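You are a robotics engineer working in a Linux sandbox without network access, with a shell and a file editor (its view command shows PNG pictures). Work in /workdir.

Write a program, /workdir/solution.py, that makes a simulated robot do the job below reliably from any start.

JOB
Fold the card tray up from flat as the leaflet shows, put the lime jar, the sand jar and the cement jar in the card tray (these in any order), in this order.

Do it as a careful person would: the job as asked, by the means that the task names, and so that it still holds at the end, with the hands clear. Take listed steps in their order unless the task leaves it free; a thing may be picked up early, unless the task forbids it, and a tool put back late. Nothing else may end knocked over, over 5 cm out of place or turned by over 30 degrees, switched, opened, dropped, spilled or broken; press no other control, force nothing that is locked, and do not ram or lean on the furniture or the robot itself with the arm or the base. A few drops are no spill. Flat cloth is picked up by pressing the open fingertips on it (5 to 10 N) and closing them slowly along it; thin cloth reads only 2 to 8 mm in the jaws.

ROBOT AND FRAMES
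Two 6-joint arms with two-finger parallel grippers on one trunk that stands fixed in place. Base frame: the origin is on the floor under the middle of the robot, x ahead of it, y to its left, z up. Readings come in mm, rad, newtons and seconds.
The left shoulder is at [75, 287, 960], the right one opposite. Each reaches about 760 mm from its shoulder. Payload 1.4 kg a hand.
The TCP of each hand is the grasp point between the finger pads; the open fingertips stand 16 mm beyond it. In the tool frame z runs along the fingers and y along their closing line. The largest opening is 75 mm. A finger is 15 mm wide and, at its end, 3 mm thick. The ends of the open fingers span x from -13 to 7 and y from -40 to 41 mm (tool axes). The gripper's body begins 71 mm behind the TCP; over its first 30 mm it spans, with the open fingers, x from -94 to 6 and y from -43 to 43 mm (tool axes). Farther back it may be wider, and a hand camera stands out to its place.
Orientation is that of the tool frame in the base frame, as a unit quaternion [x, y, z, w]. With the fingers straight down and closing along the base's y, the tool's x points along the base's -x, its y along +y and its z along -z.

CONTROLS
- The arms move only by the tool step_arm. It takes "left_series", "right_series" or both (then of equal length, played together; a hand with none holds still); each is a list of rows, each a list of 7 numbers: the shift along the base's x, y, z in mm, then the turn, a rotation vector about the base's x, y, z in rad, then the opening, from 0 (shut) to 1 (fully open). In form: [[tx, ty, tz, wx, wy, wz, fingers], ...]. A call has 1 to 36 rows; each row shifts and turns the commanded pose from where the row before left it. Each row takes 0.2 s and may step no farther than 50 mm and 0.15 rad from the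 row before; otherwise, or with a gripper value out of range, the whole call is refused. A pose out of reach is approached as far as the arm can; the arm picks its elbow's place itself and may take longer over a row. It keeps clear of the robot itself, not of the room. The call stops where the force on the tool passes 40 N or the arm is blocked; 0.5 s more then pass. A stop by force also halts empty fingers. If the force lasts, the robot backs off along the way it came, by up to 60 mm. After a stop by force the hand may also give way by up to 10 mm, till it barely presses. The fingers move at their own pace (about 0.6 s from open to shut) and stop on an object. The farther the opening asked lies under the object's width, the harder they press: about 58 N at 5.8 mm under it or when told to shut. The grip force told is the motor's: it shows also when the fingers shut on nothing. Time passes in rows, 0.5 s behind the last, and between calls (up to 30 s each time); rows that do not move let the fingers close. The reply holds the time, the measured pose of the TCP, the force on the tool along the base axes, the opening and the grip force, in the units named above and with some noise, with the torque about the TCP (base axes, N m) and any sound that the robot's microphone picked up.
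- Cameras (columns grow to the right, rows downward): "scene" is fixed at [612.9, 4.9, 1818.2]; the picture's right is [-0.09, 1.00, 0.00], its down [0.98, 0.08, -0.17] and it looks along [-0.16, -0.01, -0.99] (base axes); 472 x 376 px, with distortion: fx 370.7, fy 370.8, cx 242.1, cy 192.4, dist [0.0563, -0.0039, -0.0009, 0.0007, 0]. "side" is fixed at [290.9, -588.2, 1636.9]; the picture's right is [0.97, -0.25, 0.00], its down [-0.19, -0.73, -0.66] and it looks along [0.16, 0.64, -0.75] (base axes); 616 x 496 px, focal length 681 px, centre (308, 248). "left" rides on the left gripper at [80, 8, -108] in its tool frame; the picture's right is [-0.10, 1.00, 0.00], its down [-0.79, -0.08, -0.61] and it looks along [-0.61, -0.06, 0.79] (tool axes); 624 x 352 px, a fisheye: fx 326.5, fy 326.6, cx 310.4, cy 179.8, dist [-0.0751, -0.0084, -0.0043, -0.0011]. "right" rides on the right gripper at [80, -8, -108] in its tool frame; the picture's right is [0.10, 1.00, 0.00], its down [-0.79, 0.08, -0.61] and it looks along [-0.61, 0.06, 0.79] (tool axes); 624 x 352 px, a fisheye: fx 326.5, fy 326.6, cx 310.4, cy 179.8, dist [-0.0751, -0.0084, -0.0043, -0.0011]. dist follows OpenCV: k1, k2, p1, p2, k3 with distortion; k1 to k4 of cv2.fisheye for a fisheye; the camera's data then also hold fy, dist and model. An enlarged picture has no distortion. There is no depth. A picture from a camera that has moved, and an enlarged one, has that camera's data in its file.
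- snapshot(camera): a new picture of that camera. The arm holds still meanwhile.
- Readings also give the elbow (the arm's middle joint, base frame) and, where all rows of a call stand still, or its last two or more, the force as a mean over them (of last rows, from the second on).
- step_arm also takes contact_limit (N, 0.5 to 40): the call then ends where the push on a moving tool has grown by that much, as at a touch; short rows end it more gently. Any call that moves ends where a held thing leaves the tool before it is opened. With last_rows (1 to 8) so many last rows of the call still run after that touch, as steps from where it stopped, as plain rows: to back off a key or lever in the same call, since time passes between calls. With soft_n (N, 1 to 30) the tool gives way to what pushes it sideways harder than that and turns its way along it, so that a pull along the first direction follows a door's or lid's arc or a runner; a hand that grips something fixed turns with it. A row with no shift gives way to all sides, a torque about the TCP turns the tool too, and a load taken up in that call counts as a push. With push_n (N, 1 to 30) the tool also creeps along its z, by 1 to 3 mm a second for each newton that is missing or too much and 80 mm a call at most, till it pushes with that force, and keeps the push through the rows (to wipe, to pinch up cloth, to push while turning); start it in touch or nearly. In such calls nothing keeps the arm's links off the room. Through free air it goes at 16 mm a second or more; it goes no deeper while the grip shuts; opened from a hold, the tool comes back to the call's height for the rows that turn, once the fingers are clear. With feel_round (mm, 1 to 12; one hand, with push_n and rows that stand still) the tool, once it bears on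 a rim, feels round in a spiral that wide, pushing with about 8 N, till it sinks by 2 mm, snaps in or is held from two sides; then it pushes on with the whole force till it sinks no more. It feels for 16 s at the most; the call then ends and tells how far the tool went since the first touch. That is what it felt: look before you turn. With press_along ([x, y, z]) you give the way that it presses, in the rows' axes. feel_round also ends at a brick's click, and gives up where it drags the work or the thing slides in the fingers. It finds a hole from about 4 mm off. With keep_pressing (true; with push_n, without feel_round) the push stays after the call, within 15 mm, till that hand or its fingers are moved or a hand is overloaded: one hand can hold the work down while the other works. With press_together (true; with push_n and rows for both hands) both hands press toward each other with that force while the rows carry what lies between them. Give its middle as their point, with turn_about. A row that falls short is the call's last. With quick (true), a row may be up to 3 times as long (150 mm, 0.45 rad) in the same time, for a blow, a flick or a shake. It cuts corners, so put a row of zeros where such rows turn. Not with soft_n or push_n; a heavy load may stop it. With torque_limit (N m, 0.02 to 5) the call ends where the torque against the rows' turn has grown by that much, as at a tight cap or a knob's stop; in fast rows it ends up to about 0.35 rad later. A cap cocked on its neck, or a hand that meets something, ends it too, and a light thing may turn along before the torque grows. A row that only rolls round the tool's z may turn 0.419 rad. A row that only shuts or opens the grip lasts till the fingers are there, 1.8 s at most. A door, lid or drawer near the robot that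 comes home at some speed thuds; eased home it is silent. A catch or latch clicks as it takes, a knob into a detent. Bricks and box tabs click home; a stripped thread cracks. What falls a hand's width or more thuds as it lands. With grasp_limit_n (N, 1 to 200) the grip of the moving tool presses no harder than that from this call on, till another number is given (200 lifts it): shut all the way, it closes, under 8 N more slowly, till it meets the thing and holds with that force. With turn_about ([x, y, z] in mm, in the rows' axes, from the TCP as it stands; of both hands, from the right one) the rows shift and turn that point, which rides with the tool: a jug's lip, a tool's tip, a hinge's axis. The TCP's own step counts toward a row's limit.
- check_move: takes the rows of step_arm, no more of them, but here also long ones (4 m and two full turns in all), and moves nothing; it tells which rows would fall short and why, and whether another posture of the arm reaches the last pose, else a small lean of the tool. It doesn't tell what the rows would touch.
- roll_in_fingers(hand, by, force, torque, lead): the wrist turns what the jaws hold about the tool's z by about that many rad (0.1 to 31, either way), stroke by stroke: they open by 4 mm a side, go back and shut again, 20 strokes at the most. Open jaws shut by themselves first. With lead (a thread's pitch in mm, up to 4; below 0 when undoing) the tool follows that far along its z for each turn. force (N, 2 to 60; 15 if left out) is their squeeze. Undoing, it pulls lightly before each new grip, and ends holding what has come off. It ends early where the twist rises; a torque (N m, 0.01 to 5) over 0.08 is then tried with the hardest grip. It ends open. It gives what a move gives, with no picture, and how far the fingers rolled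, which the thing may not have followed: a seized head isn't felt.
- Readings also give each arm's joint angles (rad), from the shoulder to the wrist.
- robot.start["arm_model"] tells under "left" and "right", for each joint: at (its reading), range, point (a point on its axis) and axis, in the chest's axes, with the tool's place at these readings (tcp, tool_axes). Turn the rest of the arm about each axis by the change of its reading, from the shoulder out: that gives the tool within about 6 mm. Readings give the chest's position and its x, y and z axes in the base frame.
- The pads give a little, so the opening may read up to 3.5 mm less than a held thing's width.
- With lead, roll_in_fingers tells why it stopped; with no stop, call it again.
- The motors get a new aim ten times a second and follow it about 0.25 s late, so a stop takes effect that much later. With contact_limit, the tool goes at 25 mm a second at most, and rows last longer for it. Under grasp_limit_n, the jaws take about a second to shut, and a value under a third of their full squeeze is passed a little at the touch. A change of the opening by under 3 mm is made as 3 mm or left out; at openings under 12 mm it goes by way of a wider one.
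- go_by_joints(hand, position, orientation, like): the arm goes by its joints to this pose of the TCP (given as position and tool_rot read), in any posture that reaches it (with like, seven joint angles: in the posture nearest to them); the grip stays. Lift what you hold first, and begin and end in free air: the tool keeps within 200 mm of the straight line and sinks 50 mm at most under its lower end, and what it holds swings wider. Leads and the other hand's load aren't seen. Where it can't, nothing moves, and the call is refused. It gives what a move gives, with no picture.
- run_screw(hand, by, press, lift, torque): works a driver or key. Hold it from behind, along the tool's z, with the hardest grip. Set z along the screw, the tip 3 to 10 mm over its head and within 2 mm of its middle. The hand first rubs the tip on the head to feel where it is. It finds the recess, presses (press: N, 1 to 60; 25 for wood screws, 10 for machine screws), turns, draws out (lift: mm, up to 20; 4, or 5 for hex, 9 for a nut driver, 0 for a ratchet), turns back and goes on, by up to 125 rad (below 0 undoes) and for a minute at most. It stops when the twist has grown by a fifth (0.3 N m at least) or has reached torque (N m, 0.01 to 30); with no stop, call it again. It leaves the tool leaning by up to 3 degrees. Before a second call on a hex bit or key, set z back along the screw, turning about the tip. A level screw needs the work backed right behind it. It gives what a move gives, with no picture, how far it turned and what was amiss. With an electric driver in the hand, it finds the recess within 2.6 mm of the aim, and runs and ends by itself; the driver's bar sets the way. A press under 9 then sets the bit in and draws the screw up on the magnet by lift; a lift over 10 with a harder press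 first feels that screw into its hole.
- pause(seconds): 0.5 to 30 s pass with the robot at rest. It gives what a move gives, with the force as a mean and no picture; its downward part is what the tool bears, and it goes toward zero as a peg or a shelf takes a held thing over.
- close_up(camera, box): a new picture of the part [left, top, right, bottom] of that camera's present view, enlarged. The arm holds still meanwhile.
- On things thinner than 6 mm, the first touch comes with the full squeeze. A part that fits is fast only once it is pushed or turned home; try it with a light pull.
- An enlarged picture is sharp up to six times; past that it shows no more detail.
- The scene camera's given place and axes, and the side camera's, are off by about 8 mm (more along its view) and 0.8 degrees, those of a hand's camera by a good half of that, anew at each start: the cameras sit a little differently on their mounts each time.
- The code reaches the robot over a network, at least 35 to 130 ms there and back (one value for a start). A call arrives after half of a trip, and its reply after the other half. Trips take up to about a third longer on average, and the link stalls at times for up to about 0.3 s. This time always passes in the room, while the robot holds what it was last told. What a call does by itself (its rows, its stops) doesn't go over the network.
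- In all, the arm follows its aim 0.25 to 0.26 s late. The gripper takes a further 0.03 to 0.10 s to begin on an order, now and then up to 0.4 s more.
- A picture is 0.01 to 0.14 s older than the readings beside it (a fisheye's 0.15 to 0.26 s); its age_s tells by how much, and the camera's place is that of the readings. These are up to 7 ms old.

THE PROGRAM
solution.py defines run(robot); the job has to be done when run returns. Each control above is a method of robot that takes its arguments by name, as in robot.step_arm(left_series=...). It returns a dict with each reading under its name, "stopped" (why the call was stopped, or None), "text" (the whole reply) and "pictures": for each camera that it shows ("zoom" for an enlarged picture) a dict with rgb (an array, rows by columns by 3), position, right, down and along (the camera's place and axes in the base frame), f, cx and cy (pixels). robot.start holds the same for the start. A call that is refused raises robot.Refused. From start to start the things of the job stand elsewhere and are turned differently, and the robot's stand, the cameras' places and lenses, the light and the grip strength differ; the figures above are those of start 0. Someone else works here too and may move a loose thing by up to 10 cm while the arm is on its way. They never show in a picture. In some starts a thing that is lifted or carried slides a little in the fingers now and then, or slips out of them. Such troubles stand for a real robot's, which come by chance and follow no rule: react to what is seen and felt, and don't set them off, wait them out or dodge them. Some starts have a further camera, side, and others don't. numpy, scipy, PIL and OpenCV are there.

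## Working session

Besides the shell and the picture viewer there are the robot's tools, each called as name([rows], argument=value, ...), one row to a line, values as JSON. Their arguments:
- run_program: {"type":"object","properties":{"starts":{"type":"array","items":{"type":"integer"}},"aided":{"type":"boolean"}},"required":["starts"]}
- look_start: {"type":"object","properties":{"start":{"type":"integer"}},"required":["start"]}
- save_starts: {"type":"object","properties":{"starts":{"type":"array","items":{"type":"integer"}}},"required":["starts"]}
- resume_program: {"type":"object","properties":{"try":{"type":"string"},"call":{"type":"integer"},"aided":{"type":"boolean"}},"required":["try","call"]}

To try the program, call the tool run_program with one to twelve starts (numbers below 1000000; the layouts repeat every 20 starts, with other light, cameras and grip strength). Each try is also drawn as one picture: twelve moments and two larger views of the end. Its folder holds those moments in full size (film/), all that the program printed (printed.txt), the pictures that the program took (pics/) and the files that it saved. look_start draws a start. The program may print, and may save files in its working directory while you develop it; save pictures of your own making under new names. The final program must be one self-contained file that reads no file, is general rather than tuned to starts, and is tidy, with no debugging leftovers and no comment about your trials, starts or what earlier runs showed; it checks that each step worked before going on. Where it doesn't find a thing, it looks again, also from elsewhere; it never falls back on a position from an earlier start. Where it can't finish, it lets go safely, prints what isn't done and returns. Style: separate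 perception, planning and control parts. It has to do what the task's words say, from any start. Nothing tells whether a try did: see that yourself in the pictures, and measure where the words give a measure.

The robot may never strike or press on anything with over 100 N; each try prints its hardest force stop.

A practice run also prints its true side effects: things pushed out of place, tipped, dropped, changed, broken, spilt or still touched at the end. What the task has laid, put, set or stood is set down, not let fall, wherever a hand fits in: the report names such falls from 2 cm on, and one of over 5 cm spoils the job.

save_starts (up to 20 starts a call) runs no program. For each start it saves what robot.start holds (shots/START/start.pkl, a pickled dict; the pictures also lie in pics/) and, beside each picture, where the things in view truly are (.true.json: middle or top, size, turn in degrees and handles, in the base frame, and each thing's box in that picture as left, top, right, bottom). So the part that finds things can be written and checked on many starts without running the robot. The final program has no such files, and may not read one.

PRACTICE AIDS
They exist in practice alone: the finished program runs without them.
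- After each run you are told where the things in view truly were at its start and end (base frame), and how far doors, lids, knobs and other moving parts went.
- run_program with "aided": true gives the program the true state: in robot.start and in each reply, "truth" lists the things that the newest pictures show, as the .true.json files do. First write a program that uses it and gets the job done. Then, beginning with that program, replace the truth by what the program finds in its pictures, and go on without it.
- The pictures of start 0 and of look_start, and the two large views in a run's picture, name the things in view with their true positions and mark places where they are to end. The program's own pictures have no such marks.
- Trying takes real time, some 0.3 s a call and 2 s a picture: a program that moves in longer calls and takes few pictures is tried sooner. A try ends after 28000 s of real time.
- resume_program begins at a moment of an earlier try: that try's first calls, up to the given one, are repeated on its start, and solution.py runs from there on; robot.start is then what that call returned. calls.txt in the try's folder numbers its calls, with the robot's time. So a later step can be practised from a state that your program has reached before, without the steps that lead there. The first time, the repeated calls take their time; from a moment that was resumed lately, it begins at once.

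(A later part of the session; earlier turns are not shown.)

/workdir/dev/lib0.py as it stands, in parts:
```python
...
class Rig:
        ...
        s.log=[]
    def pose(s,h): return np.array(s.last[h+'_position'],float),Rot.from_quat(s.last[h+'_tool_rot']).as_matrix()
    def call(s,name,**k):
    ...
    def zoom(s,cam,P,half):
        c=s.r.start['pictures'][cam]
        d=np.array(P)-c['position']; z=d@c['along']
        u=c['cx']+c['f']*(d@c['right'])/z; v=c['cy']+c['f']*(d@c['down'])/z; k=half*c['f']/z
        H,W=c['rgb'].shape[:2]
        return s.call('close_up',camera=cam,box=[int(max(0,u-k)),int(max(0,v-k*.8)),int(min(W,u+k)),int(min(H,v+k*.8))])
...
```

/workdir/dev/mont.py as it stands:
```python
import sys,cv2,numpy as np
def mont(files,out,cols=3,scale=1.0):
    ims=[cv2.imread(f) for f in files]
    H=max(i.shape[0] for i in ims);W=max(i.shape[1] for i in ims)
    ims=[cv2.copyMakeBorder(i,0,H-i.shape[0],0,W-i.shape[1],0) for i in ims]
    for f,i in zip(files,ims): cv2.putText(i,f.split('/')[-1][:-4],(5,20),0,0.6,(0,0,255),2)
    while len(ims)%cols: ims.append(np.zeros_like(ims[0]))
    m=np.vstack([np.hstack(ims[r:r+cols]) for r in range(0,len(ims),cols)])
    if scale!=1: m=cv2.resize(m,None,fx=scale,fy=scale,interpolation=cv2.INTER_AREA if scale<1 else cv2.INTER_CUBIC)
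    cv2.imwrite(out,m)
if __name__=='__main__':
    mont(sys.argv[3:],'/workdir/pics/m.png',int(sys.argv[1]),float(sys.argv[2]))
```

run_program(starts=[0])

```text
start 0: the program ran to its end; ended at 17 s after 22 calls; force stops 0; side effects: none; picture: runs/004_start0/film.png
truly, at the start (base frame, mm): card tray middle [418.0, 129.0, 741.0], turned -87.0 degrees; lime jar middle [477.0, -167.0, 777.0], turned -102.0 degrees; card tray inside top [422.0, 129.0, 743.0], turned -87.0 degrees; sand jar middle [557.0, -183.0, 777.0], turned -102.0 degrees; cement jar middle [637.0, -199.0, 777.0], turned -102.0 degrees; card tray front wall middle [322.0, 124.0, 741.0], turned to 0.0 degrees (shut 90.0, open 0.0); card tray right front ear middle [331.0, -11.0, 741.0], turned to 0.0 degrees (shut 90.0, open 0.0); card tray left front ear middle [317.0, 258.0, 741.0], turned to 0.0 degrees (shut 90.0, open 0.0); card tray right outer wall middle [425.0, -9.0, 741.0], turned to 0.0 degrees (shut 90.0, open 0.0); card tray left outer wall middle [411.0, 266.0, 741.0], turned to 0.0 degrees (shut 90.0, open 0.0); card tray right wall top middle [427.0, -41.0, 741.0], turned to 0.0 degrees (shut 90.0, open 0.0); card tray left wall top middle [409.0, 298.0, 741.0], turned to 0.0 degrees (shut 90.0, open 0.0); card tray right inner wall middle [428.0, -73.0, 741.0], turned to 0.0 degrees (shut 90.0, open 0.0); card tray back wall middle [514.0, 133.0, 741.0], turned to 0.0 degrees (shut 90.0, open 0.0); card tray left inner wall middle [408.0, 330.0, 741.0], turned to 0.0 degrees (shut 90.0, open 0.0); card tray right back ear middle [519.0, -1.0, 741.0], turned to 0.0 degrees (shut 90.0, open 0.0)
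truly, at the end (base frame, mm): card tray middle [418.0, 129.0, 741.0], turned -87.0 degrees; lime jar middle [477.0, -167.0, 777.0], turned -102.0 degrees; card tray inside top [422.0, 129.0, 743.0], turned -87.0 degrees; sand jar middle [557.0, -183.0, 777.0], turned -102.0 degrees; cement jar middle [637.0, -199.0, 777.0], turned -102.0 degrees; card tray left outer wall middle [411.0, 266.0, 741.0], turned to 0.0 degrees (shut 90.0, open 0.0); card tray left back ear middle [505.0, 268.0, 741.0], turned to 0.0 degrees (shut 90.0, open 0.0); card tray back wall middle [514.0, 133.0, 741.0], turned to 0.0 degrees (shut 90.0, open 0.0); card tray left wall top middle [409.0, 298.0, 741.0], turned to 0.0 degrees (shut 90.0, open 0.0); card tray left inner wall middle [408.0, 330.0, 741.0], turned to 0.0 degrees (shut 90.0, open 0.0); card tray left front ear middle [317.0, 258.0, 741.0], turned to 0.0 degrees (shut 90.0, open 0.0); card tray front wall middle [322.0, 124.0, 741.0], turned to 0.0 degrees (shut 90.0, open 0.0); card tray right outer wall middle [425.0, -9.0, 741.0], turned to 0.0 degrees (shut 90.0, open 0.0); card tray right back ear middle [519.0, -1.0, 741.0], turned to 0.0 degrees (shut 90.0, open 0.0); card tray right wall top middle [427.0, -41.0, 741.0], turned to 0.0 degrees (shut 90.0, open 0.0); card tray right front ear middle [331.0, -11.0, 741.0], turned to 0.0 degrees (shut 90.0, open 0.0)
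truly, parts that move: card tray front wall turns from 90 (shut) to 0 (open) degrees: 0 at the start, 0 to 0 on the way, 0 at the end; card tray right front ear turns from 90 (shut) to 0 (open) degrees: 0 at the start, 0 to 0 on the way, 0 at the end; card tray left front ear turns from 90 (shut) to 0 (open) degrees: 0 at the start, 0 to 0 on the way, 0 at the end; card tray right outer wall turns from 90 (shut) to 0 (open) degrees: 0 at the start, 0 to 0 on the way, 0 at the end; card tray left outer wall turns from 90 (shut) to 0 (open) degrees: 0 at the start, 0 to 0 on the way, 0 at the end; card tray right wall top turns from 90 (shut) to 0 (open) degrees: 0 at the start, 0 to 0 on the way, 0 at the end; card tray left wall top turns from 90 (shut) to 0 (open) degrees: 0 at the start, 0 to 0 on the way, 0 at the end; card tray right inner wall turns from 90 (shut) to 0 (open) degrees: 0 at the start, 0 to 0 on the way, 0 at the end
11 a left t 6.2 p [448.2 201.1 951.1] err [-1.8  1.1  1.1] rerr [-0.2 -0.4  0.5] F [-5.8, 2.3, -2.4] w 75.1 
12 b left t 9.2 p [464.1 199.2 946.8] err [14.1 -0.8 -3.2] rerr [ 7.  -6.2 -0.1] F [-0.4, -3.8, -1.5] w 75.1 
14 b left t 11.0 p [464.3 199.  944. ] err [14.3 -1.  -6. ] rerr [ 6.9 -6.2 -0.2] F [-1.0, -3.0, -0.9] w 0.0 
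16 c left t 12.4 p [449.7 197.  946.4] err [-0.3 -3.  -3.6] rerr [ 7.1 67.8 20.8] F [2.3, 1.4, 0.6] w 0.0
```

```bash
cd /workdir; ls runs/004_start0/pics/*zoom.png; cat > dev/rect.py <<'E'
import cv2,json,glob,numpy as np
fs=sorted(glob.glob('runs/004_start0/pics/*zoom.png'))
S=4.0
U,V=np.meshgrid(np.arange(-140,140,1/S),np.arange(-250,250,1/S),indexing='ij')
a=np.radians(3.0); C=np.array([418,129,743.])
import sys
C[:2]+=np.array([float(sys.argv[1]),float(sys.argv[2])]); a+=np.radians(float(sys.argv[3]))
P=C+U[...,None]*np.array([np.cos(a),np.sin(a),0])+V[...,None]*np.array([-np.sin(a),np.cos(a),0])
out=np.zeros(U.shape+(3,),np.uint8)
for f in fs[:9]:
    c=json.load(open(f[:-3]+'json')); im=cv2.imread(f)
    d=P-c['position']; z=d@c['along']; u=c['cx']+c['f']*(d@c['right'])/z; v=c['cy']+c['f']*(d@c['down'])/z
    w=cv2.remap(im,u.astype('f4'),v.astype('f4'),cv2.INTER_CUBIC)
    m=(u>2)&(v>2)&(u<im.shape[1]-3)&(v<im.shape[0]-3); out[m]=w[m]
cv2.imwrite('pics/rect_raw.png',out)
for k in range(-250,251,10):
    x=int((k+250)*S); cv2.line(out,(x,0),(x,8),(0,0,255)); 
    if k%50==0: cv2.putText(out,str(k),(x-10,22),0,.5,(0,0,255))
for k in range(-140,141,10):
    y=int((k+140)*S); cv2.line(out,(0,y),(8,y),(0,0,255))
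    if k%20==0: cv2.putText(out,str(k),(10,y+4),0,.5,(0,0,255))
cv2.imwrite('pics/rect.png',out)
E
python3 dev/rect.py 0 0 0; python3 dev/mont.py 3 1 $(ls runs/004_start0/pics/*zoom.png | tail -6)
```

```text
runs/004_start0/pics/002_zoom.png
runs/004_start0/pics/003_zoom.png
runs/004_start0/pics/004_zoom.png
runs/004_start0/pics/005_zoom.png
runs/004_start0/pics/006_zoom.png
runs/004_start0/pics/007_zoom.png
runs/004_start0/pics/008_zoom.png
runs/004_start0/pics/009_zoom.png
runs/004_start0/pics/010_zoom.png
runs/004_start0/pics/014_zoom.png
runs/004_start0/pics/016_zoom.png
runs/004_start0/pics/019_zoom.png
runs/004_start0/pics/020_zoom.png
runs/004_start0/pics/023_zoom.png
runs/004_start0/pics/024_zoom.png
```

View /workdir/pics/rect.png

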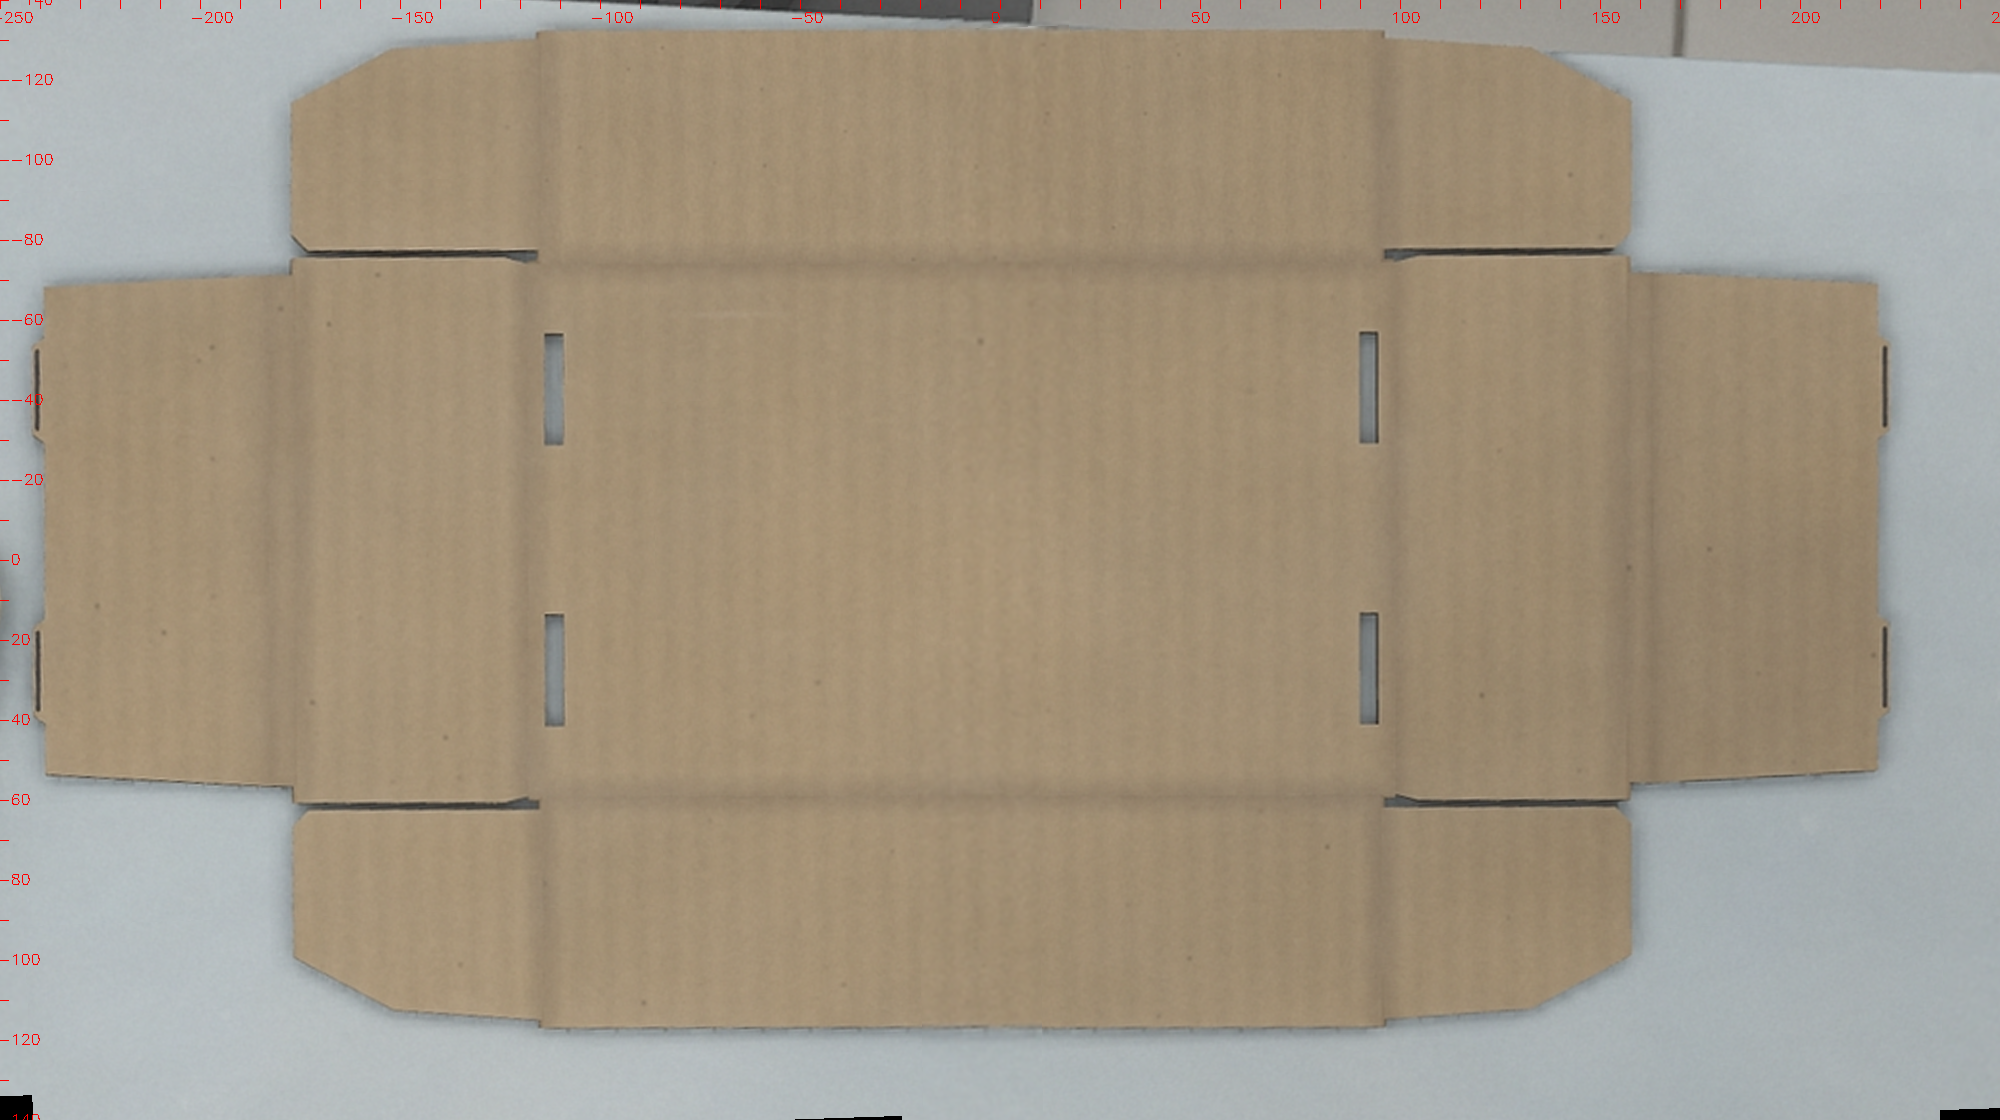

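View /workdir/pics/m.png

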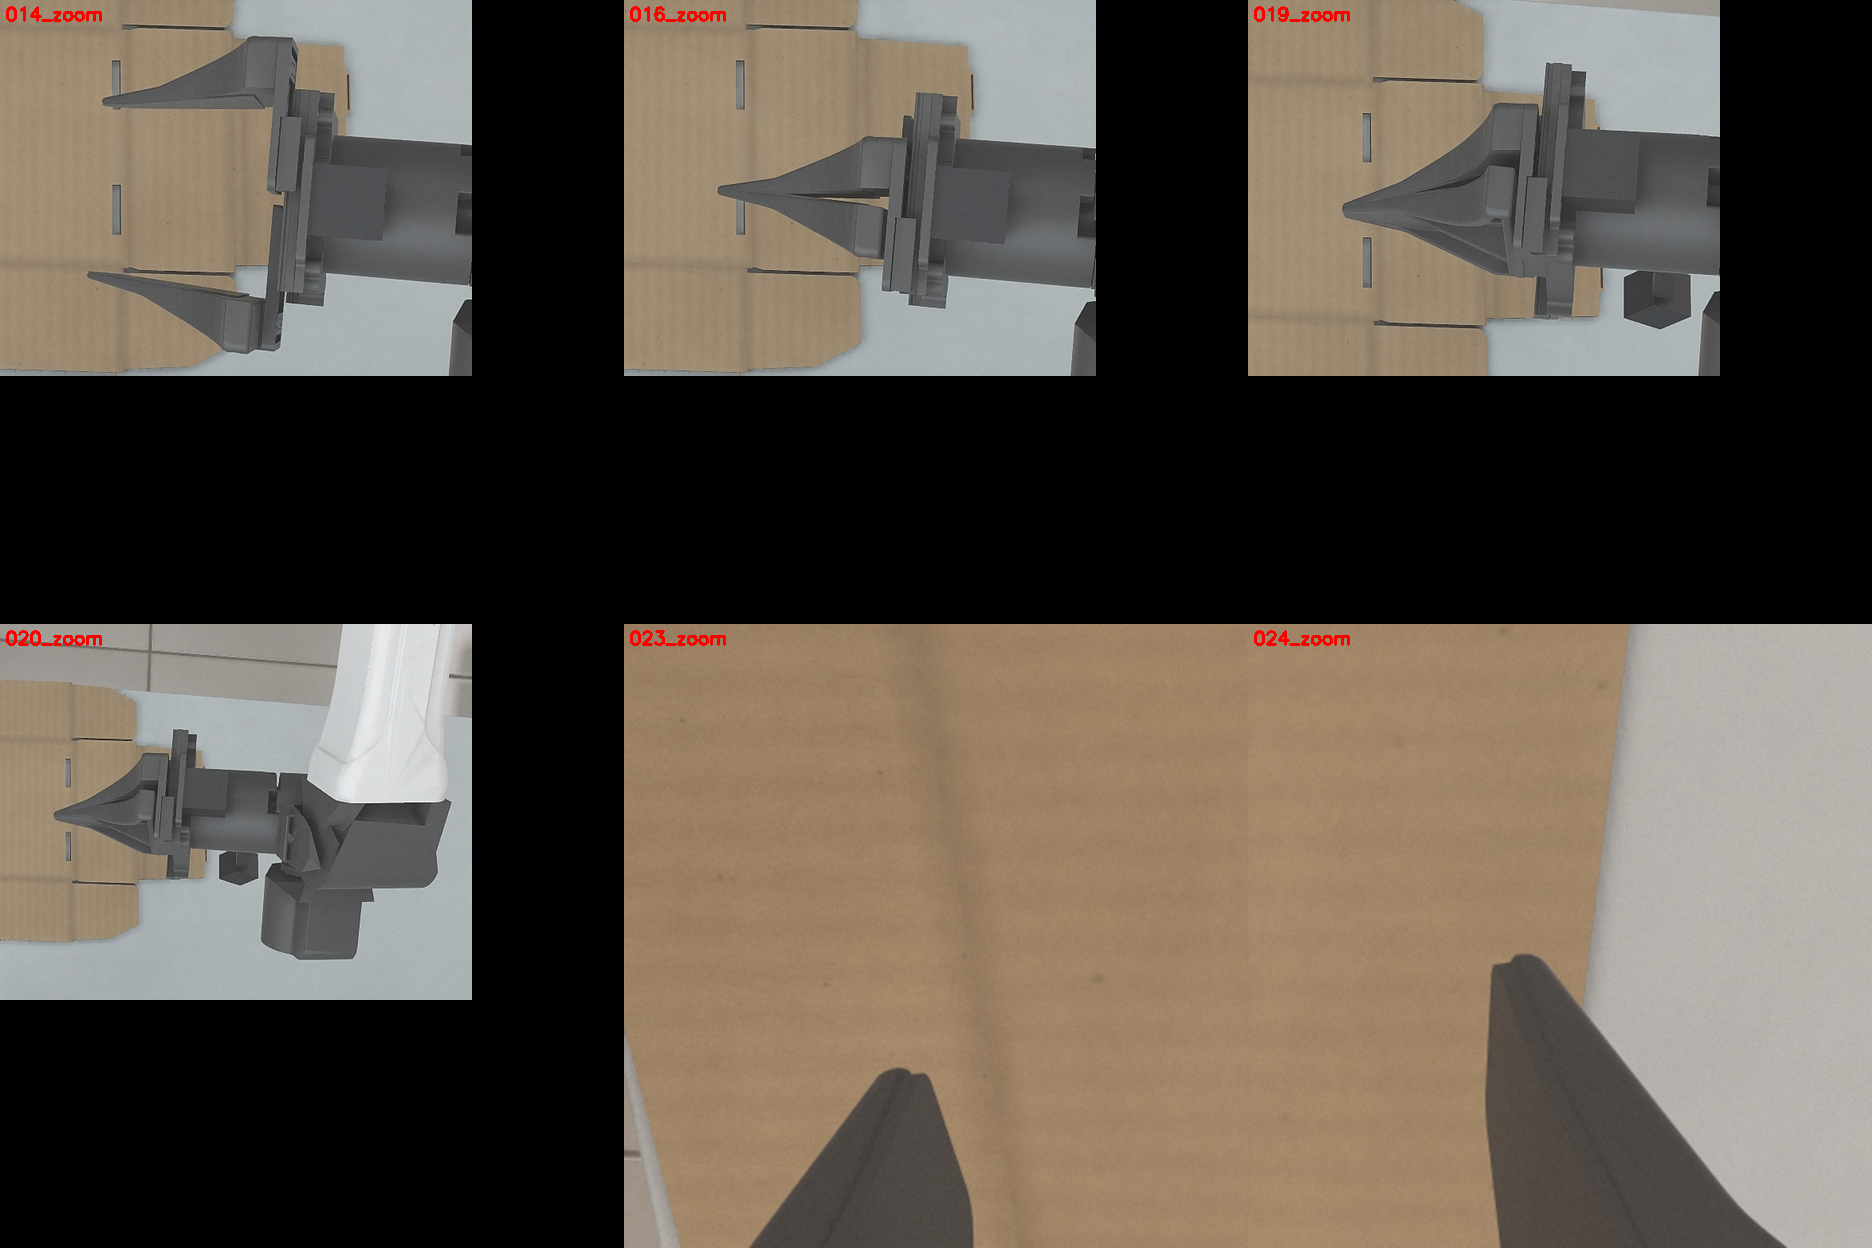

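```bash
cd /workdir; cat > dev/kin.py <<'E'
import numpy as np, cv2, time, pickle, json
from scipy.spatial.transform import Rotation as Rot
from scipy.optimize import least_squares
np.set_printoptions(precision=1,suppress=True,linewidth=200)
def rotm(v): return cv2.Rodrigues(np.asarray(v,float).reshape(3,1))[0]
def rv(R): return Rot.from_matrix(R).as_rotvec()
def rz(d): return rotm([0,0,np.radians(d)])
def ry(d): return rotm([0,np.radians(d),0])
def rx(d): return rotm([np.radians(d),0,0])
DOWN=np.diag([-1.,1,-1])
def frame(z,x):
    z=np.array(z,float); z/=np.linalg.norm(z); x=np.array(x,float); x-=z*(x@z); x/=np.linalg.norm(x)
    return np.c_[x,np.cross(z,x),z]
JI=[0,1,3,4,5,6]
class Kin:
    def __init__(s,start,h):
        m=start['arm_model'][h]; C=np.array(start['chest axes'],float).T; o=np.array(start['chest position'],float)
        s.q0=np.array(m['at'])[JI]; s.lim=np.array(m['range'])[JI]
        s.pt=np.array(m['point'])[JI]@C.T+o; s.ax=np.array(m['axis'])[JI]@C.T; s.ax/=np.linalg.norm(s.ax,axis=1)[:,None]
        s.p0=C@m['tcp']+o; u,_,vt=np.linalg.svd(C@np.array(m['tool_axes']).T); s.R0=u@vt
    def chain(s,q):
        R=np.eye(3); t=np.zeros(3); P=[];A=[];L=[]
        for i in range(6):
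            P.append(R@s.pt[i]+t); A.append(R@s.ax[i])
            Ri=rotm(s.ax[i]*(q[i]-s.q0[i])); t=t+R@(s.pt[i]-Ri@s.pt[i]); R=R@Ri; L.append((R,t))
        return R@s.p0+t,R@s.R0,np.array(P),np.array(A),L
    def fk(s,q): return s.chain(q)[:2]
    def ik(s,p,R,q):
        q=np.array(q,float)
        for it in range(60):
            pp,RR,P,A,_=s.chain(q); e=np.r_[p-pp,200*cv2.Rodrigues(R@RR.T)[0].ravel()]
            if np.linalg.norm(e)<0.02: break
            J=np.r_[np.cross(A,pp-P).T,200*A.T]
            d=np.linalg.solve(J.T@J+25*np.eye(6),J.T@e); d*=min(1,0.4/np.abs(d).max())
            q=np.clip(q+d,s.lim[:,0],s.lim[:,1])
        return q,np.linalg.norm(e)
def project(c,P):
    d=(np.asarray(P,float)-c['position'])@np.array([c['right'],c['down'],c['along']]).T
    return proj_cam(c,d)
def proj_cam(c,d):
    if c.get('model')=='fisheye':
        r=np.hypot(d[...,0],d[...,1])+1e-9; t=np.arctan2(r,d[...,2]); k=c['dist']; t2=t*t
        s=t*(1+t2*(k[0]+t2*(k[1]+t2*(k[2]+t2*k[3]))))/r; x=d[...,0]*s; y=d[...,1]*s
    else:
        x=d[...,0]/d[...,2]; y=d[...,1]/d[...,2]
        if c.get('model')=='radial':
            k1,k2,p1,p2,k3=c['dist']; r2=x*x+y*y; s=1+r2*(k1+r2*(k2+r2*k3))
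            x,y=x*s+2*p1*x*y+p2*(r2+2*x*x),y*s+p1*(r2+2*y*y)+2*p2*x*y
    return np.stack([c['cx']+c['f']*x,c['cy']+c.get('fy',c['f'])*y],-1)
E
cat > dev/rig.py <<'E'
class Rig:
    def __init__(s,robot):
        s.r=robot; s.last=dict(robot.start); s.n=0
        s.cmd={h:s.pose(h) for h in('left','right')}
        s.g={h:min(1,s.last[h+'_width']/75) for h in('left','right')}
        s.log=[]; s.out=open('out.txt','w')
        s.kin={h:Kin(robot.start,h) for h in('left','right')}
    def say(s,*a): print(*a,file=s.out,flush=True)
    def q(s,h): return np.array(s.last[h+'_joint angles'])[JI]
    def pose(s,h): return np.array(s.last[h+'_position'],float),Rot.from_quat(s.last[h+'_tool_rot']).as_matrix()
    def call(s,name,**k):
        r=getattr(s.r,name)(**k); s.n+=1
        s.last.update(r); s.log.append((name,k,dict(r)))
        return r
    def show(s,tag,hs=('left','right')):
        for h in hs:
            p,R=s.pose(h); c,Rc=s.cmd[h]
            s.say(s.n,tag,h,'t',s.last['t'],'p',p,'err',p-c,'rerr',np.degrees(rv(R@Rc.T)),'F',s.last[h+'_ft_force'],'w',s.last[h+'_width'],s.last['stopped'] or '')
    def go(s,step=40,rstep=0.12,hold=0,kw={},**tg):
        n=1
        for h,(p,R,g) in tg.items():
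            c,Rc=s.cmd[h]
            n=max(n,int(np.ceil(np.linalg.norm(np.array(p)-c)/step)),int(np.ceil(np.linalg.norm(rv(R@Rc.T))/rstep)))
        rows={}
        for h,(p,R,g) in tg.items():
            c,Rc=s.cmd[h]
            rows[h+'_series']=[[*map(float,(np.array(p)-c)/n),*map(float,rv(R@Rc.T)/n),g]]*n+[[0,0,0,0,0,0,g]]*hold
            s.cmd[h]=(np.array(p,float),R); s.g[h]=g
        for i in range(0,n+hold,36):
            r=s.call('step_arm',**{k:v[i:i+36] for k,v in rows.items()},**kw)
            if r['stopped']: break
        return r
    def zoom(s,cam,P,half):
        c=s.r.start['pictures'][cam]
        u,v=project(c,P); k=half*c['f']/((np.array(P)-c['position'])@c['along'])
        H,W=c['rgb'].shape[:2]
        return s.call('close_up',camera=cam,box=[int(max(0,u-k)),int(max(0,v-k*.8)),int(min(W,u+k)),int(min(H,v+k*.8))])
    def save(s):
        pickle.dump((dict(s.r.start),s.log),open('log.pkl','wb'))
E
cat > dev/t1.py <<'E'
from kin import *
s=pickle.load(open('../shots/0/start.pkl','rb'))
log=pickle.load(open('../runs/004_start0/log.pkl','rb'))
k=Kin(s,'left')
for n,a,r in log:
    if 'left_position' in r:
        q=np.array(r['left_joint angles'])[JI]; p,R=k.fk(q); print(np.degrees(q),p-r['left_position'],np.degrees(rv(R@Rot.from_quat(r['left_tool_rot']).as_matrix().T)))
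print(np.degrees(k.lim))
for h in('left','right'):
    k=Kin(s,h)
    p,R,P,A,L=k.chain([0,0,0.0,0,np.pi/2,0]); print(h,p,R,P,A,sep='\n')
    print('in tool', (P-p)@R)
c=s['pictures']['left']; R=Rot.from_quat(s['left_tool_rot']).as_matrix()
print((c['position']-s['left_position'])@R)
for i in range(0,20,3):
    s=pickle.load(open(f'../shots/{i}/start.pkl','rb'))
    for h in('left','right'):
        c=s['pictures'][h]; R=Rot.from_quat(s[h+'_tool_rot']).as_matrix()
        print(i,h,(c['position']-s[h+'_position'])@R,np.round(c['along']@R,3).tolist(),np.round(c['right']@R,3).tolist(),c['f'],c['rgb'].shape,c.get('model'))
E
cd dev; python3 t1.py
```

```text
[-23.   -4.1 104.2  80.1  90.4 -22.9] [-0.2 -0.   0.1] [-0.   0.  -0.1]
[ 20.2  32.1  69.9  77.6  89.9 -69.3] [-0.2 -0.5 -0.1] [ 0.  0. -0.]
[  -5.8   39.2   76.1   82.4   20.5 -104.1] [-0.2  0.4  0.1] [0.1 0.  0. ]
[  -5.8   39.6   76.1   82.4   20.4 -104.5] [-0.1  0.4  0.6] [0. 0. 0.]
[  -6.    33.3   86.4   77.7   19.7 -117.1] [-0.2  0.  -0.3] [ 0.1 -0.  -0. ]
[ -5.5  40.9  73.8  82.1  20.5 -94. ] [-0.2  0.2  0. ] [ 0.  -0.1  0. ]
[ 22.8  36.4  64.6  80.5  96.2 -58.1] [-0.   0.   0.7] [-0.1 -0.   0. ]
[[-148.  173.]
 [ -88.  118.]
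 [   2.  175.]
 [ -88.   88.]
 [   2.  178.]
 [-118.  118.]]
left
[  63.8  300.1 1709.3]
[[ 1. -0.  0.]
 [ 0.  1.  0.]
 [-0. -0.  1.]]
[[  59.9  300.1  919.1]
 [  79.9  300.1  960. ]
 [  79.9  300.1 1224. ]
 [  19.8  300.1 1469. ]
 [ -19.6  300.1 1543.1]
 [  19.9  300.1 1578.3]]
[[ 0.  0. -1.]
 [-0.  1.  0.]
 [-0.  1. -0.]
 [-0.  1. -0.]
 [-1. -0.  0.]
 [ 0. -0. -1.]]
in tool [[  -3.9    0.1 -790.2]
 [  16.     0.1 -749.3]
 [  16.1    0.1 -485.3]
 [ -44.     0.  -240.3]
 [ -83.4    0.  -166.3]
 [ -43.9    0.1 -131. ]]
right
[  63.8 -299.9 1709.3]
[[ 1. -0. -0.]
 [ 0.  1. -0.]
 [ 0.  0.  1.]]
[[  59.9 -299.9  919.1]
 [  79.9 -299.9  960. ]
 [  79.9 -299.9 1224. ]
 [  19.9 -299.9 1469. ]
 [ -19.6 -299.9 1543. ]
 [  19.9 -299.9 1578.3]]
[[ 0.  0.  1.]
 [-0.  1.  0.]
 [-0.  1.  0.]
 [-0.  1. -0.]
 [ 1.  0.  0.]
 [-0. -0.  1.]]
in tool [[  -4.    -0.1 -790.2]
 [  16.    -0.  -749.3]
 [  16.    -0.  -485.3]
 [ -43.9   -0.  -240.3]
 [ -83.5   -0.1 -166.3]
 [ -43.9   -0.1 -131. ]]
[  80.5    7.1 -108.4]
0 left [  80.5    7.1 -108.4] [-0.609, -0.058, 0.791] [-0.096, 0.995, -0.001] 326.5 (352, 624, 3) fisheye
0 right [  80.2   -7.6 -107.9] [-0.61, 0.06, 0.79] [0.097, 0.995, -0.001] 326.5 (352, 624, 3) fisheye
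3 left [  79.     8.  -107.9] [-0.609, -0.06, 0.791] [-0.097, 0.995, 0.0] 326.5 (352, 624, 3) fisheye
3 right [  79.7   -8.4 -107.8] [-0.609, 0.059, 0.791] [0.097, 0.995, 0.0] 326.5 (352, 624, 3) fisheye
6 left [  79.3    7.8 -108.1] [-0.609, -0.058, 0.791] [-0.095, 0.995, -0.0] 326.5 (352, 624, 3) fisheye
6 right [  79.7   -8.4 -107.9] [-0.608, 0.06, 0.792] [0.098, 0.995, -0.0] 326.5 (352, 624, 3) fisheye
9 left [  79.8    7.1 -107.9] [-0.609, -0.059, 0.791] [-0.097, 0.995, -0.001] 326.5 (352, 624, 3) fisheye
9 right [  80.    -8.1 -107.9] [-0.608, 0.06, 0.792] [0.097, 0.995, -0.002] 326.5 (352, 624, 3) fisheye
12 left [  78.8    8.2 -108. ] [-0.609, -0.06, 0.791] [-0.097, 0.995, 0.0] 326.5 (352, 624, 3) fisheye
12 right [  79.4   -8.7 -107.8] [-0.61, 0.06, 0.79] [0.097, 0.995, -0.001] 326.5 (352, 624, 3) fisheye
15 left [  79.5    7.2 -108. ] [-0.608, -0.06, 0.791] [-0.097, 0.995, 0.001] 326.5 (352, 624, 3) fisheye
15 right [  80.2   -7.9 -107.7] [-0.608, 0.057, 0.792] [0.096, 0.995, 0.002] 326.5 (352, 624, 3) fisheye
18 left [  80.5    8.7 -107.8] [-0.608, -0.063, 0.791] [-0.099, 0.995, 0.003] 326.5 (352, 624, 3) fisheye
18 right [  79.8   -7.7 -107.9] [-0.608, 0.059, 0.792] [0.097, 0.995, 0.001] 326.5 (352, 624, 3) fisheye
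```

```bash
cd /workdir; cat > dev/e3.py <<'E'
def run(robot):
    g=Rig(robot)
    T={t['name']:t for t in robot.start['truth']}
    C=np.array(T['card tray']['centre'],float)
    rng=np.random.default_rng(1)
    park={'left':([250,430,1000],DOWN,1.0),'right':([250,-400,1000],DOWN,1.0)}
    g.go(**park)
    g.zoom('scene',C,290)
    for h,sg in (('left',1),('right',-1)):
        k=g.kin[h]; n=0
        while n<16:
            yaw=rng.uniform(-100,100); R=rx(-sg*rng.uniform(-10,45))@ry(rng.uniform(-30,20))@rz(yaw)@DOWN
            al=R@[-0.61,0,0.79]
            if al[2]>-0.55: continue
            aim=C+np.r_[rng.uniform(-50,50),rng.uniform(-80,80),0]
            dist=rng.uniform(200,330)
            dirn=R@[-0.42,0,0.9]
            p=aim-dirn*dist-R@[80,0,-108]
            if p[2]<800 or p[0]<260 or p[0]>520: continue
            if min((p+R@c)[2] for c in([-94,60,-71],[-94,-60,-71],[80,0,-108]))<830: continue
            q=g.q(h); ok=True; c,Rc=g.cmd[h]
            for f in np.linspace(0,1,8):
                q,e=k.ik(c+f*(p-c),rotm(f*rv(R@Rc.T))@Rc,q)
                if e>1 or np.minimum(q-k.lim[:,0],k.lim[:,1]-q).min()<0.03: ok=False
            if not ok: continue
            n+=1
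            g.go(hold=2,**{h:(p,R,1.0)}); g.show('v',[h])
            g.call('snapshot',camera=h)
        g.go(**{h:(g.cmd[h][0]+[0,0,60],DOWN,1.0)})
        g.go(**{h:park[h]})
    g.save()
E
cat > dev/mk.sh <<'E'
#!/bin/bash
cd /workdir/dev; cat kin.py rig.py "$@" | grep -v '^from \(kin\|rig\|vis\) import' > ../solution.py
E
chmod +x dev/mk.sh; dev/mk.sh e3.py
```

```text
(no output)
```

run_program(starts=[0,8], aided=true)

```text
start 0: the program ran to its end; ended at 96 s after 70 calls; force stops 0; side effects: none; picture: runs/005_start0/film.png
truly, at the start (base frame, mm): card tray middle [418.0, 129.0, 741.0], turned -87.0 degrees; lime jar middle [477.0, -167.0, 777.0], turned -102.0 degrees; card tray inside top [422.0, 129.0, 743.0], turned -87.0 degrees; sand jar middle [557.0, -183.0, 777.0], turned -102.0 degrees; cement jar middle [637.0, -199.0, 777.0], turned -102.0 degrees; card tray front wall middle [322.0, 124.0, 741.0], turned to 0.0 degrees (shut 90.0, open 0.0); card tray right front ear middle [331.0, -11.0, 741.0], turned to 0.0 degrees (shut 90.0, open 0.0); card tray left front ear middle [317.0, 258.0, 741.0], turned to 0.0 degrees (shut 90.0, open 0.0); card tray right outer wall middle [425.0, -9.0, 741.0], turned to 0.0 degrees (shut 90.0, open 0.0); card tray left outer wall middle [411.0, 266.0, 741.0], turned to 0.0 degrees (shut 90.0, open 0.0); card tray right wall top middle [427.0, -41.0, 741.0], turned to 0.0 degrees (shut 90.0, open 0.0); card tray left wall top middle [409.0, 298.0, 741.0], turned to 0.0 degrees (shut 90.0, open 0.0); card tray right inner wall middle [428.0, -73.0, 741.0], turned to 0.0 degrees (shut 90.0, open 0.0); card tray back wall middle [514.0, 133.0, 741.0], turned to 0.0 degrees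 (shut 90.0, open 0.0); card tray left inner wall middle [408.0, 330.0, 741.0], turned to 0.0 degrees (shut 90.0, open 0.0); card tray right back ear middle [519.0, -1.0, 741.0], turned to 0.0 degrees (shut 90.0, open 0.0)
truly, at the end (base frame, mm): card tray middle [418.0, 129.0, 741.0], turned -87.0 degrees; lime jar middle [477.0, -167.0, 777.0], turned -102.0 degrees; card tray inside top [422.0, 129.0, 743.0], turned -87.0 degrees; sand jar middle [557.0, -183.0, 777.0], turned -102.0 degrees; cement jar middle [637.0, -199.0, 777.0], turned -102.0 degrees; card tray left front ear middle [317.0, 258.0, 741.0], turned to 0.0 degrees (shut 90.0, open 0.0); card tray left inner wall middle [408.0, 330.0, 741.0], turned to 0.0 degrees (shut 90.0, open 0.0); card tray left wall top middle [409.0, 298.0, 741.0], turned to 0.0 degrees (shut 90.0, open 0.0); card tray left outer wall middle [411.0, 266.0, 741.0], turned to 0.0 degrees (shut 90.0, open 0.0); card tray left back ear middle [505.0, 268.0, 741.0], turned to 0.0 degrees (shut 90.0, open 0.0); card tray front wall middle [322.0, 124.0, 741.0], turned to 0.0 degrees (shut 90.0, open 0.0); card tray right inner wall middle [428.0, -73.0, 741.0], turned to 0.0 degrees (shut 90.0, open 0.0); jar tray middle [557.0, -183.0, 745.0], turned -102.0 degrees; card tray right front ear middle [331.0, -11.0, 741.0], turned to 0.0 degrees (shut 90.0, open 0.0); card tray right wall top middle [427.0, -41.0, 741.0], turned to 0.0 degrees (shut 90.0, open 0.0)
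truly, parts that move: card tray front wall turns from 90 (shut) to 0 (open) degrees: 0 at the start, 0 to 0 on the way, 0 at the end; card tray right front ear turns from 90 (shut) to 0 (open) degrees: 0 at the start, 0 to 0 on the way, 0 at the end; card tray left front ear turns from 90 (shut) to 0 (open) degrees: 0 at the start, 0 to 0 on the way, 0 at the end; card tray right outer wall turns from 90 (shut) to 0 (open) degrees: 0 at the start, 0 to 0 on the way, 0 at the end; card tray left outer wall turns from 90 (shut) to 0 (open) degrees: 0 at the start, 0 to 0 on the way, 0 at the end; card tray right wall top turns from 90 (shut) to 0 (open) degrees: 0 at the start, 0 to 0 on the way, 0 at the end; card tray left wall top turns from 90 (shut) to 0 (open) degrees: 0 at the start, 0 to 0 on the way, 0 at the end; card tray right inner wall turns from 90 (shut) to 0 (open) degrees: 0 at the start, 0 to 0 on the way, 0 at the end

start 8: the program ran to its end; ended at 101 s after 70 calls; force stops 0; side effects: none; picture: runs/005_start8/film.png
truly, at the start (base frame, mm): card tray middle [365.0, 180.0, 741.0], turned -90.0 degrees; lime jar middle [323.0, -140.0, 777.0], turned -90.0 degrees; card tray inside top [369.0, 180.0, 743.0], turned -90.0 degrees; sand jar middle [405.0, -140.0, 777.0], turned -90.0 degrees; cement jar middle [487.0, -140.0, 777.0], turned -90.0 degrees; jar tray middle [405.0, -140.0, 745.0], turned -90.0 degrees; card tray front wall middle [269.0, 180.0, 741.0], turned to 0.0 degrees (shut 90.0, open 0.0); card tray right inner wall middle [365.0, -22.0, 741.0], turned to 0.0 degrees (shut 90.0, open 0.0); card tray right front ear middle [271.0, 45.0, 741.0], turned to 0.0 degrees (shut 90.0, open 0.0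); card tray right wall top middle [365.0, 10.0, 741.0], turned to 0.0 degrees (shut 90.0, open 0.0); card tray right outer wall middle [365.0, 42.0, 741.0], turned to 0.0 degrees (shut 90.0, open 0.0); card tray back wall middle [461.0, 180.0, 741.0], turned to 0.0 degrees (shut 90.0, open 0.0); card tray left front ear middle [271.0, 315.0, 741.0], turned to 0.0 degrees (shut 90.0, open 0.0); card tray left outer wall middle [365.0, 318.0, 741.0], turned to 0.0 degrees (shut 90.0, open 0.0); card tray right back ear middle [459.0, 45.0, 741.0], turned to 0.0 degrees (shut 90.0, open 0.0); card tray left wall top middle [365.0, 350.0, 741.0], turned to 0.0 degrees (shut 90.0, open 0.0)
truly, at the end (base frame, mm): card tray middle [365.0, 180.0, 741.0], turned -90.0 degrees; lime jar middle [323.0, -140.0, 777.0], turned -90.0 degrees; card tray inside top [369.0, 180.0, 743.0], turned -90.0 degrees; sand jar middle [405.0, -140.0, 777.0], turned -90.0 degrees; cement jar middle [487.0, -140.0, 777.0], turned -90.0 degrees; card tray left front ear middle [271.0, 315.0, 741.0], turned to 0.0 degrees (shut 90.0, open 0.0); card tray left inner wall middle [365.0, 382.0, 741.0], turned to 0.0 degrees (shut 90.0, open 0.0); card tray left wall top middle [365.0, 350.0, 741.0], turned to 0.0 degrees (shut 90.0, open 0.0); card tray left outer wall middle [365.0, 318.0, 741.0], turned to 0.0 degrees (shut 90.0, open 0.0); card tray left back ear middle [459.0, 315.0, 741.0], turned to 0.0 degrees (shut 90.0, open 0.0); card tray front wall middle [269.0, 180.0, 741.0], turned to 0.0 degrees (shut 90.0, open 0.0); jar tray middle [405.0, -140.0, 745.0], turned -90.0 degrees; card tray back wall middle [461.0, 180.0, 741.0], turned to 0.0 degrees (shut 90.0, open 0.0)
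truly, parts that move: card tray front wall turns from 90 (shut) to 0 (open) degrees: 0 at the start, 0 to 0 on the way, 0 at the end; card tray right inner wall turns from 90 (shut) to 0 (open) degrees: 0 at the start, 0 to 0 on the way, 0 at the end; card tray right front ear turns from 90 (shut) to 0 (open) degrees: 0 at the start, 0 to 0 on the way, 0 at the end; card tray right wall top turns from 90 (shut) to 0 (open) degrees: 0 at the start, 0 to 0 on the way, 0 at the end; card tray right outer wall turns from 90 (shut) to 0 (open) degrees: 0 at the start, 0 to 0 on the way, 0 at the end; card tray back wall turns from 90 (shut) to 0 (open) degrees: 0 at the start, 0 to 0 on the way, 0 at the end; card tray left front ear turns from 90 (shut) to 0 (open) degrees: 0 at the start, 0 to 0 on the way, 0 at the end; card tray left outer wall turns from 90 (shut) to 0 (open) degrees: 0 at the start, 0 to 0 on the way, 0 at the end
```

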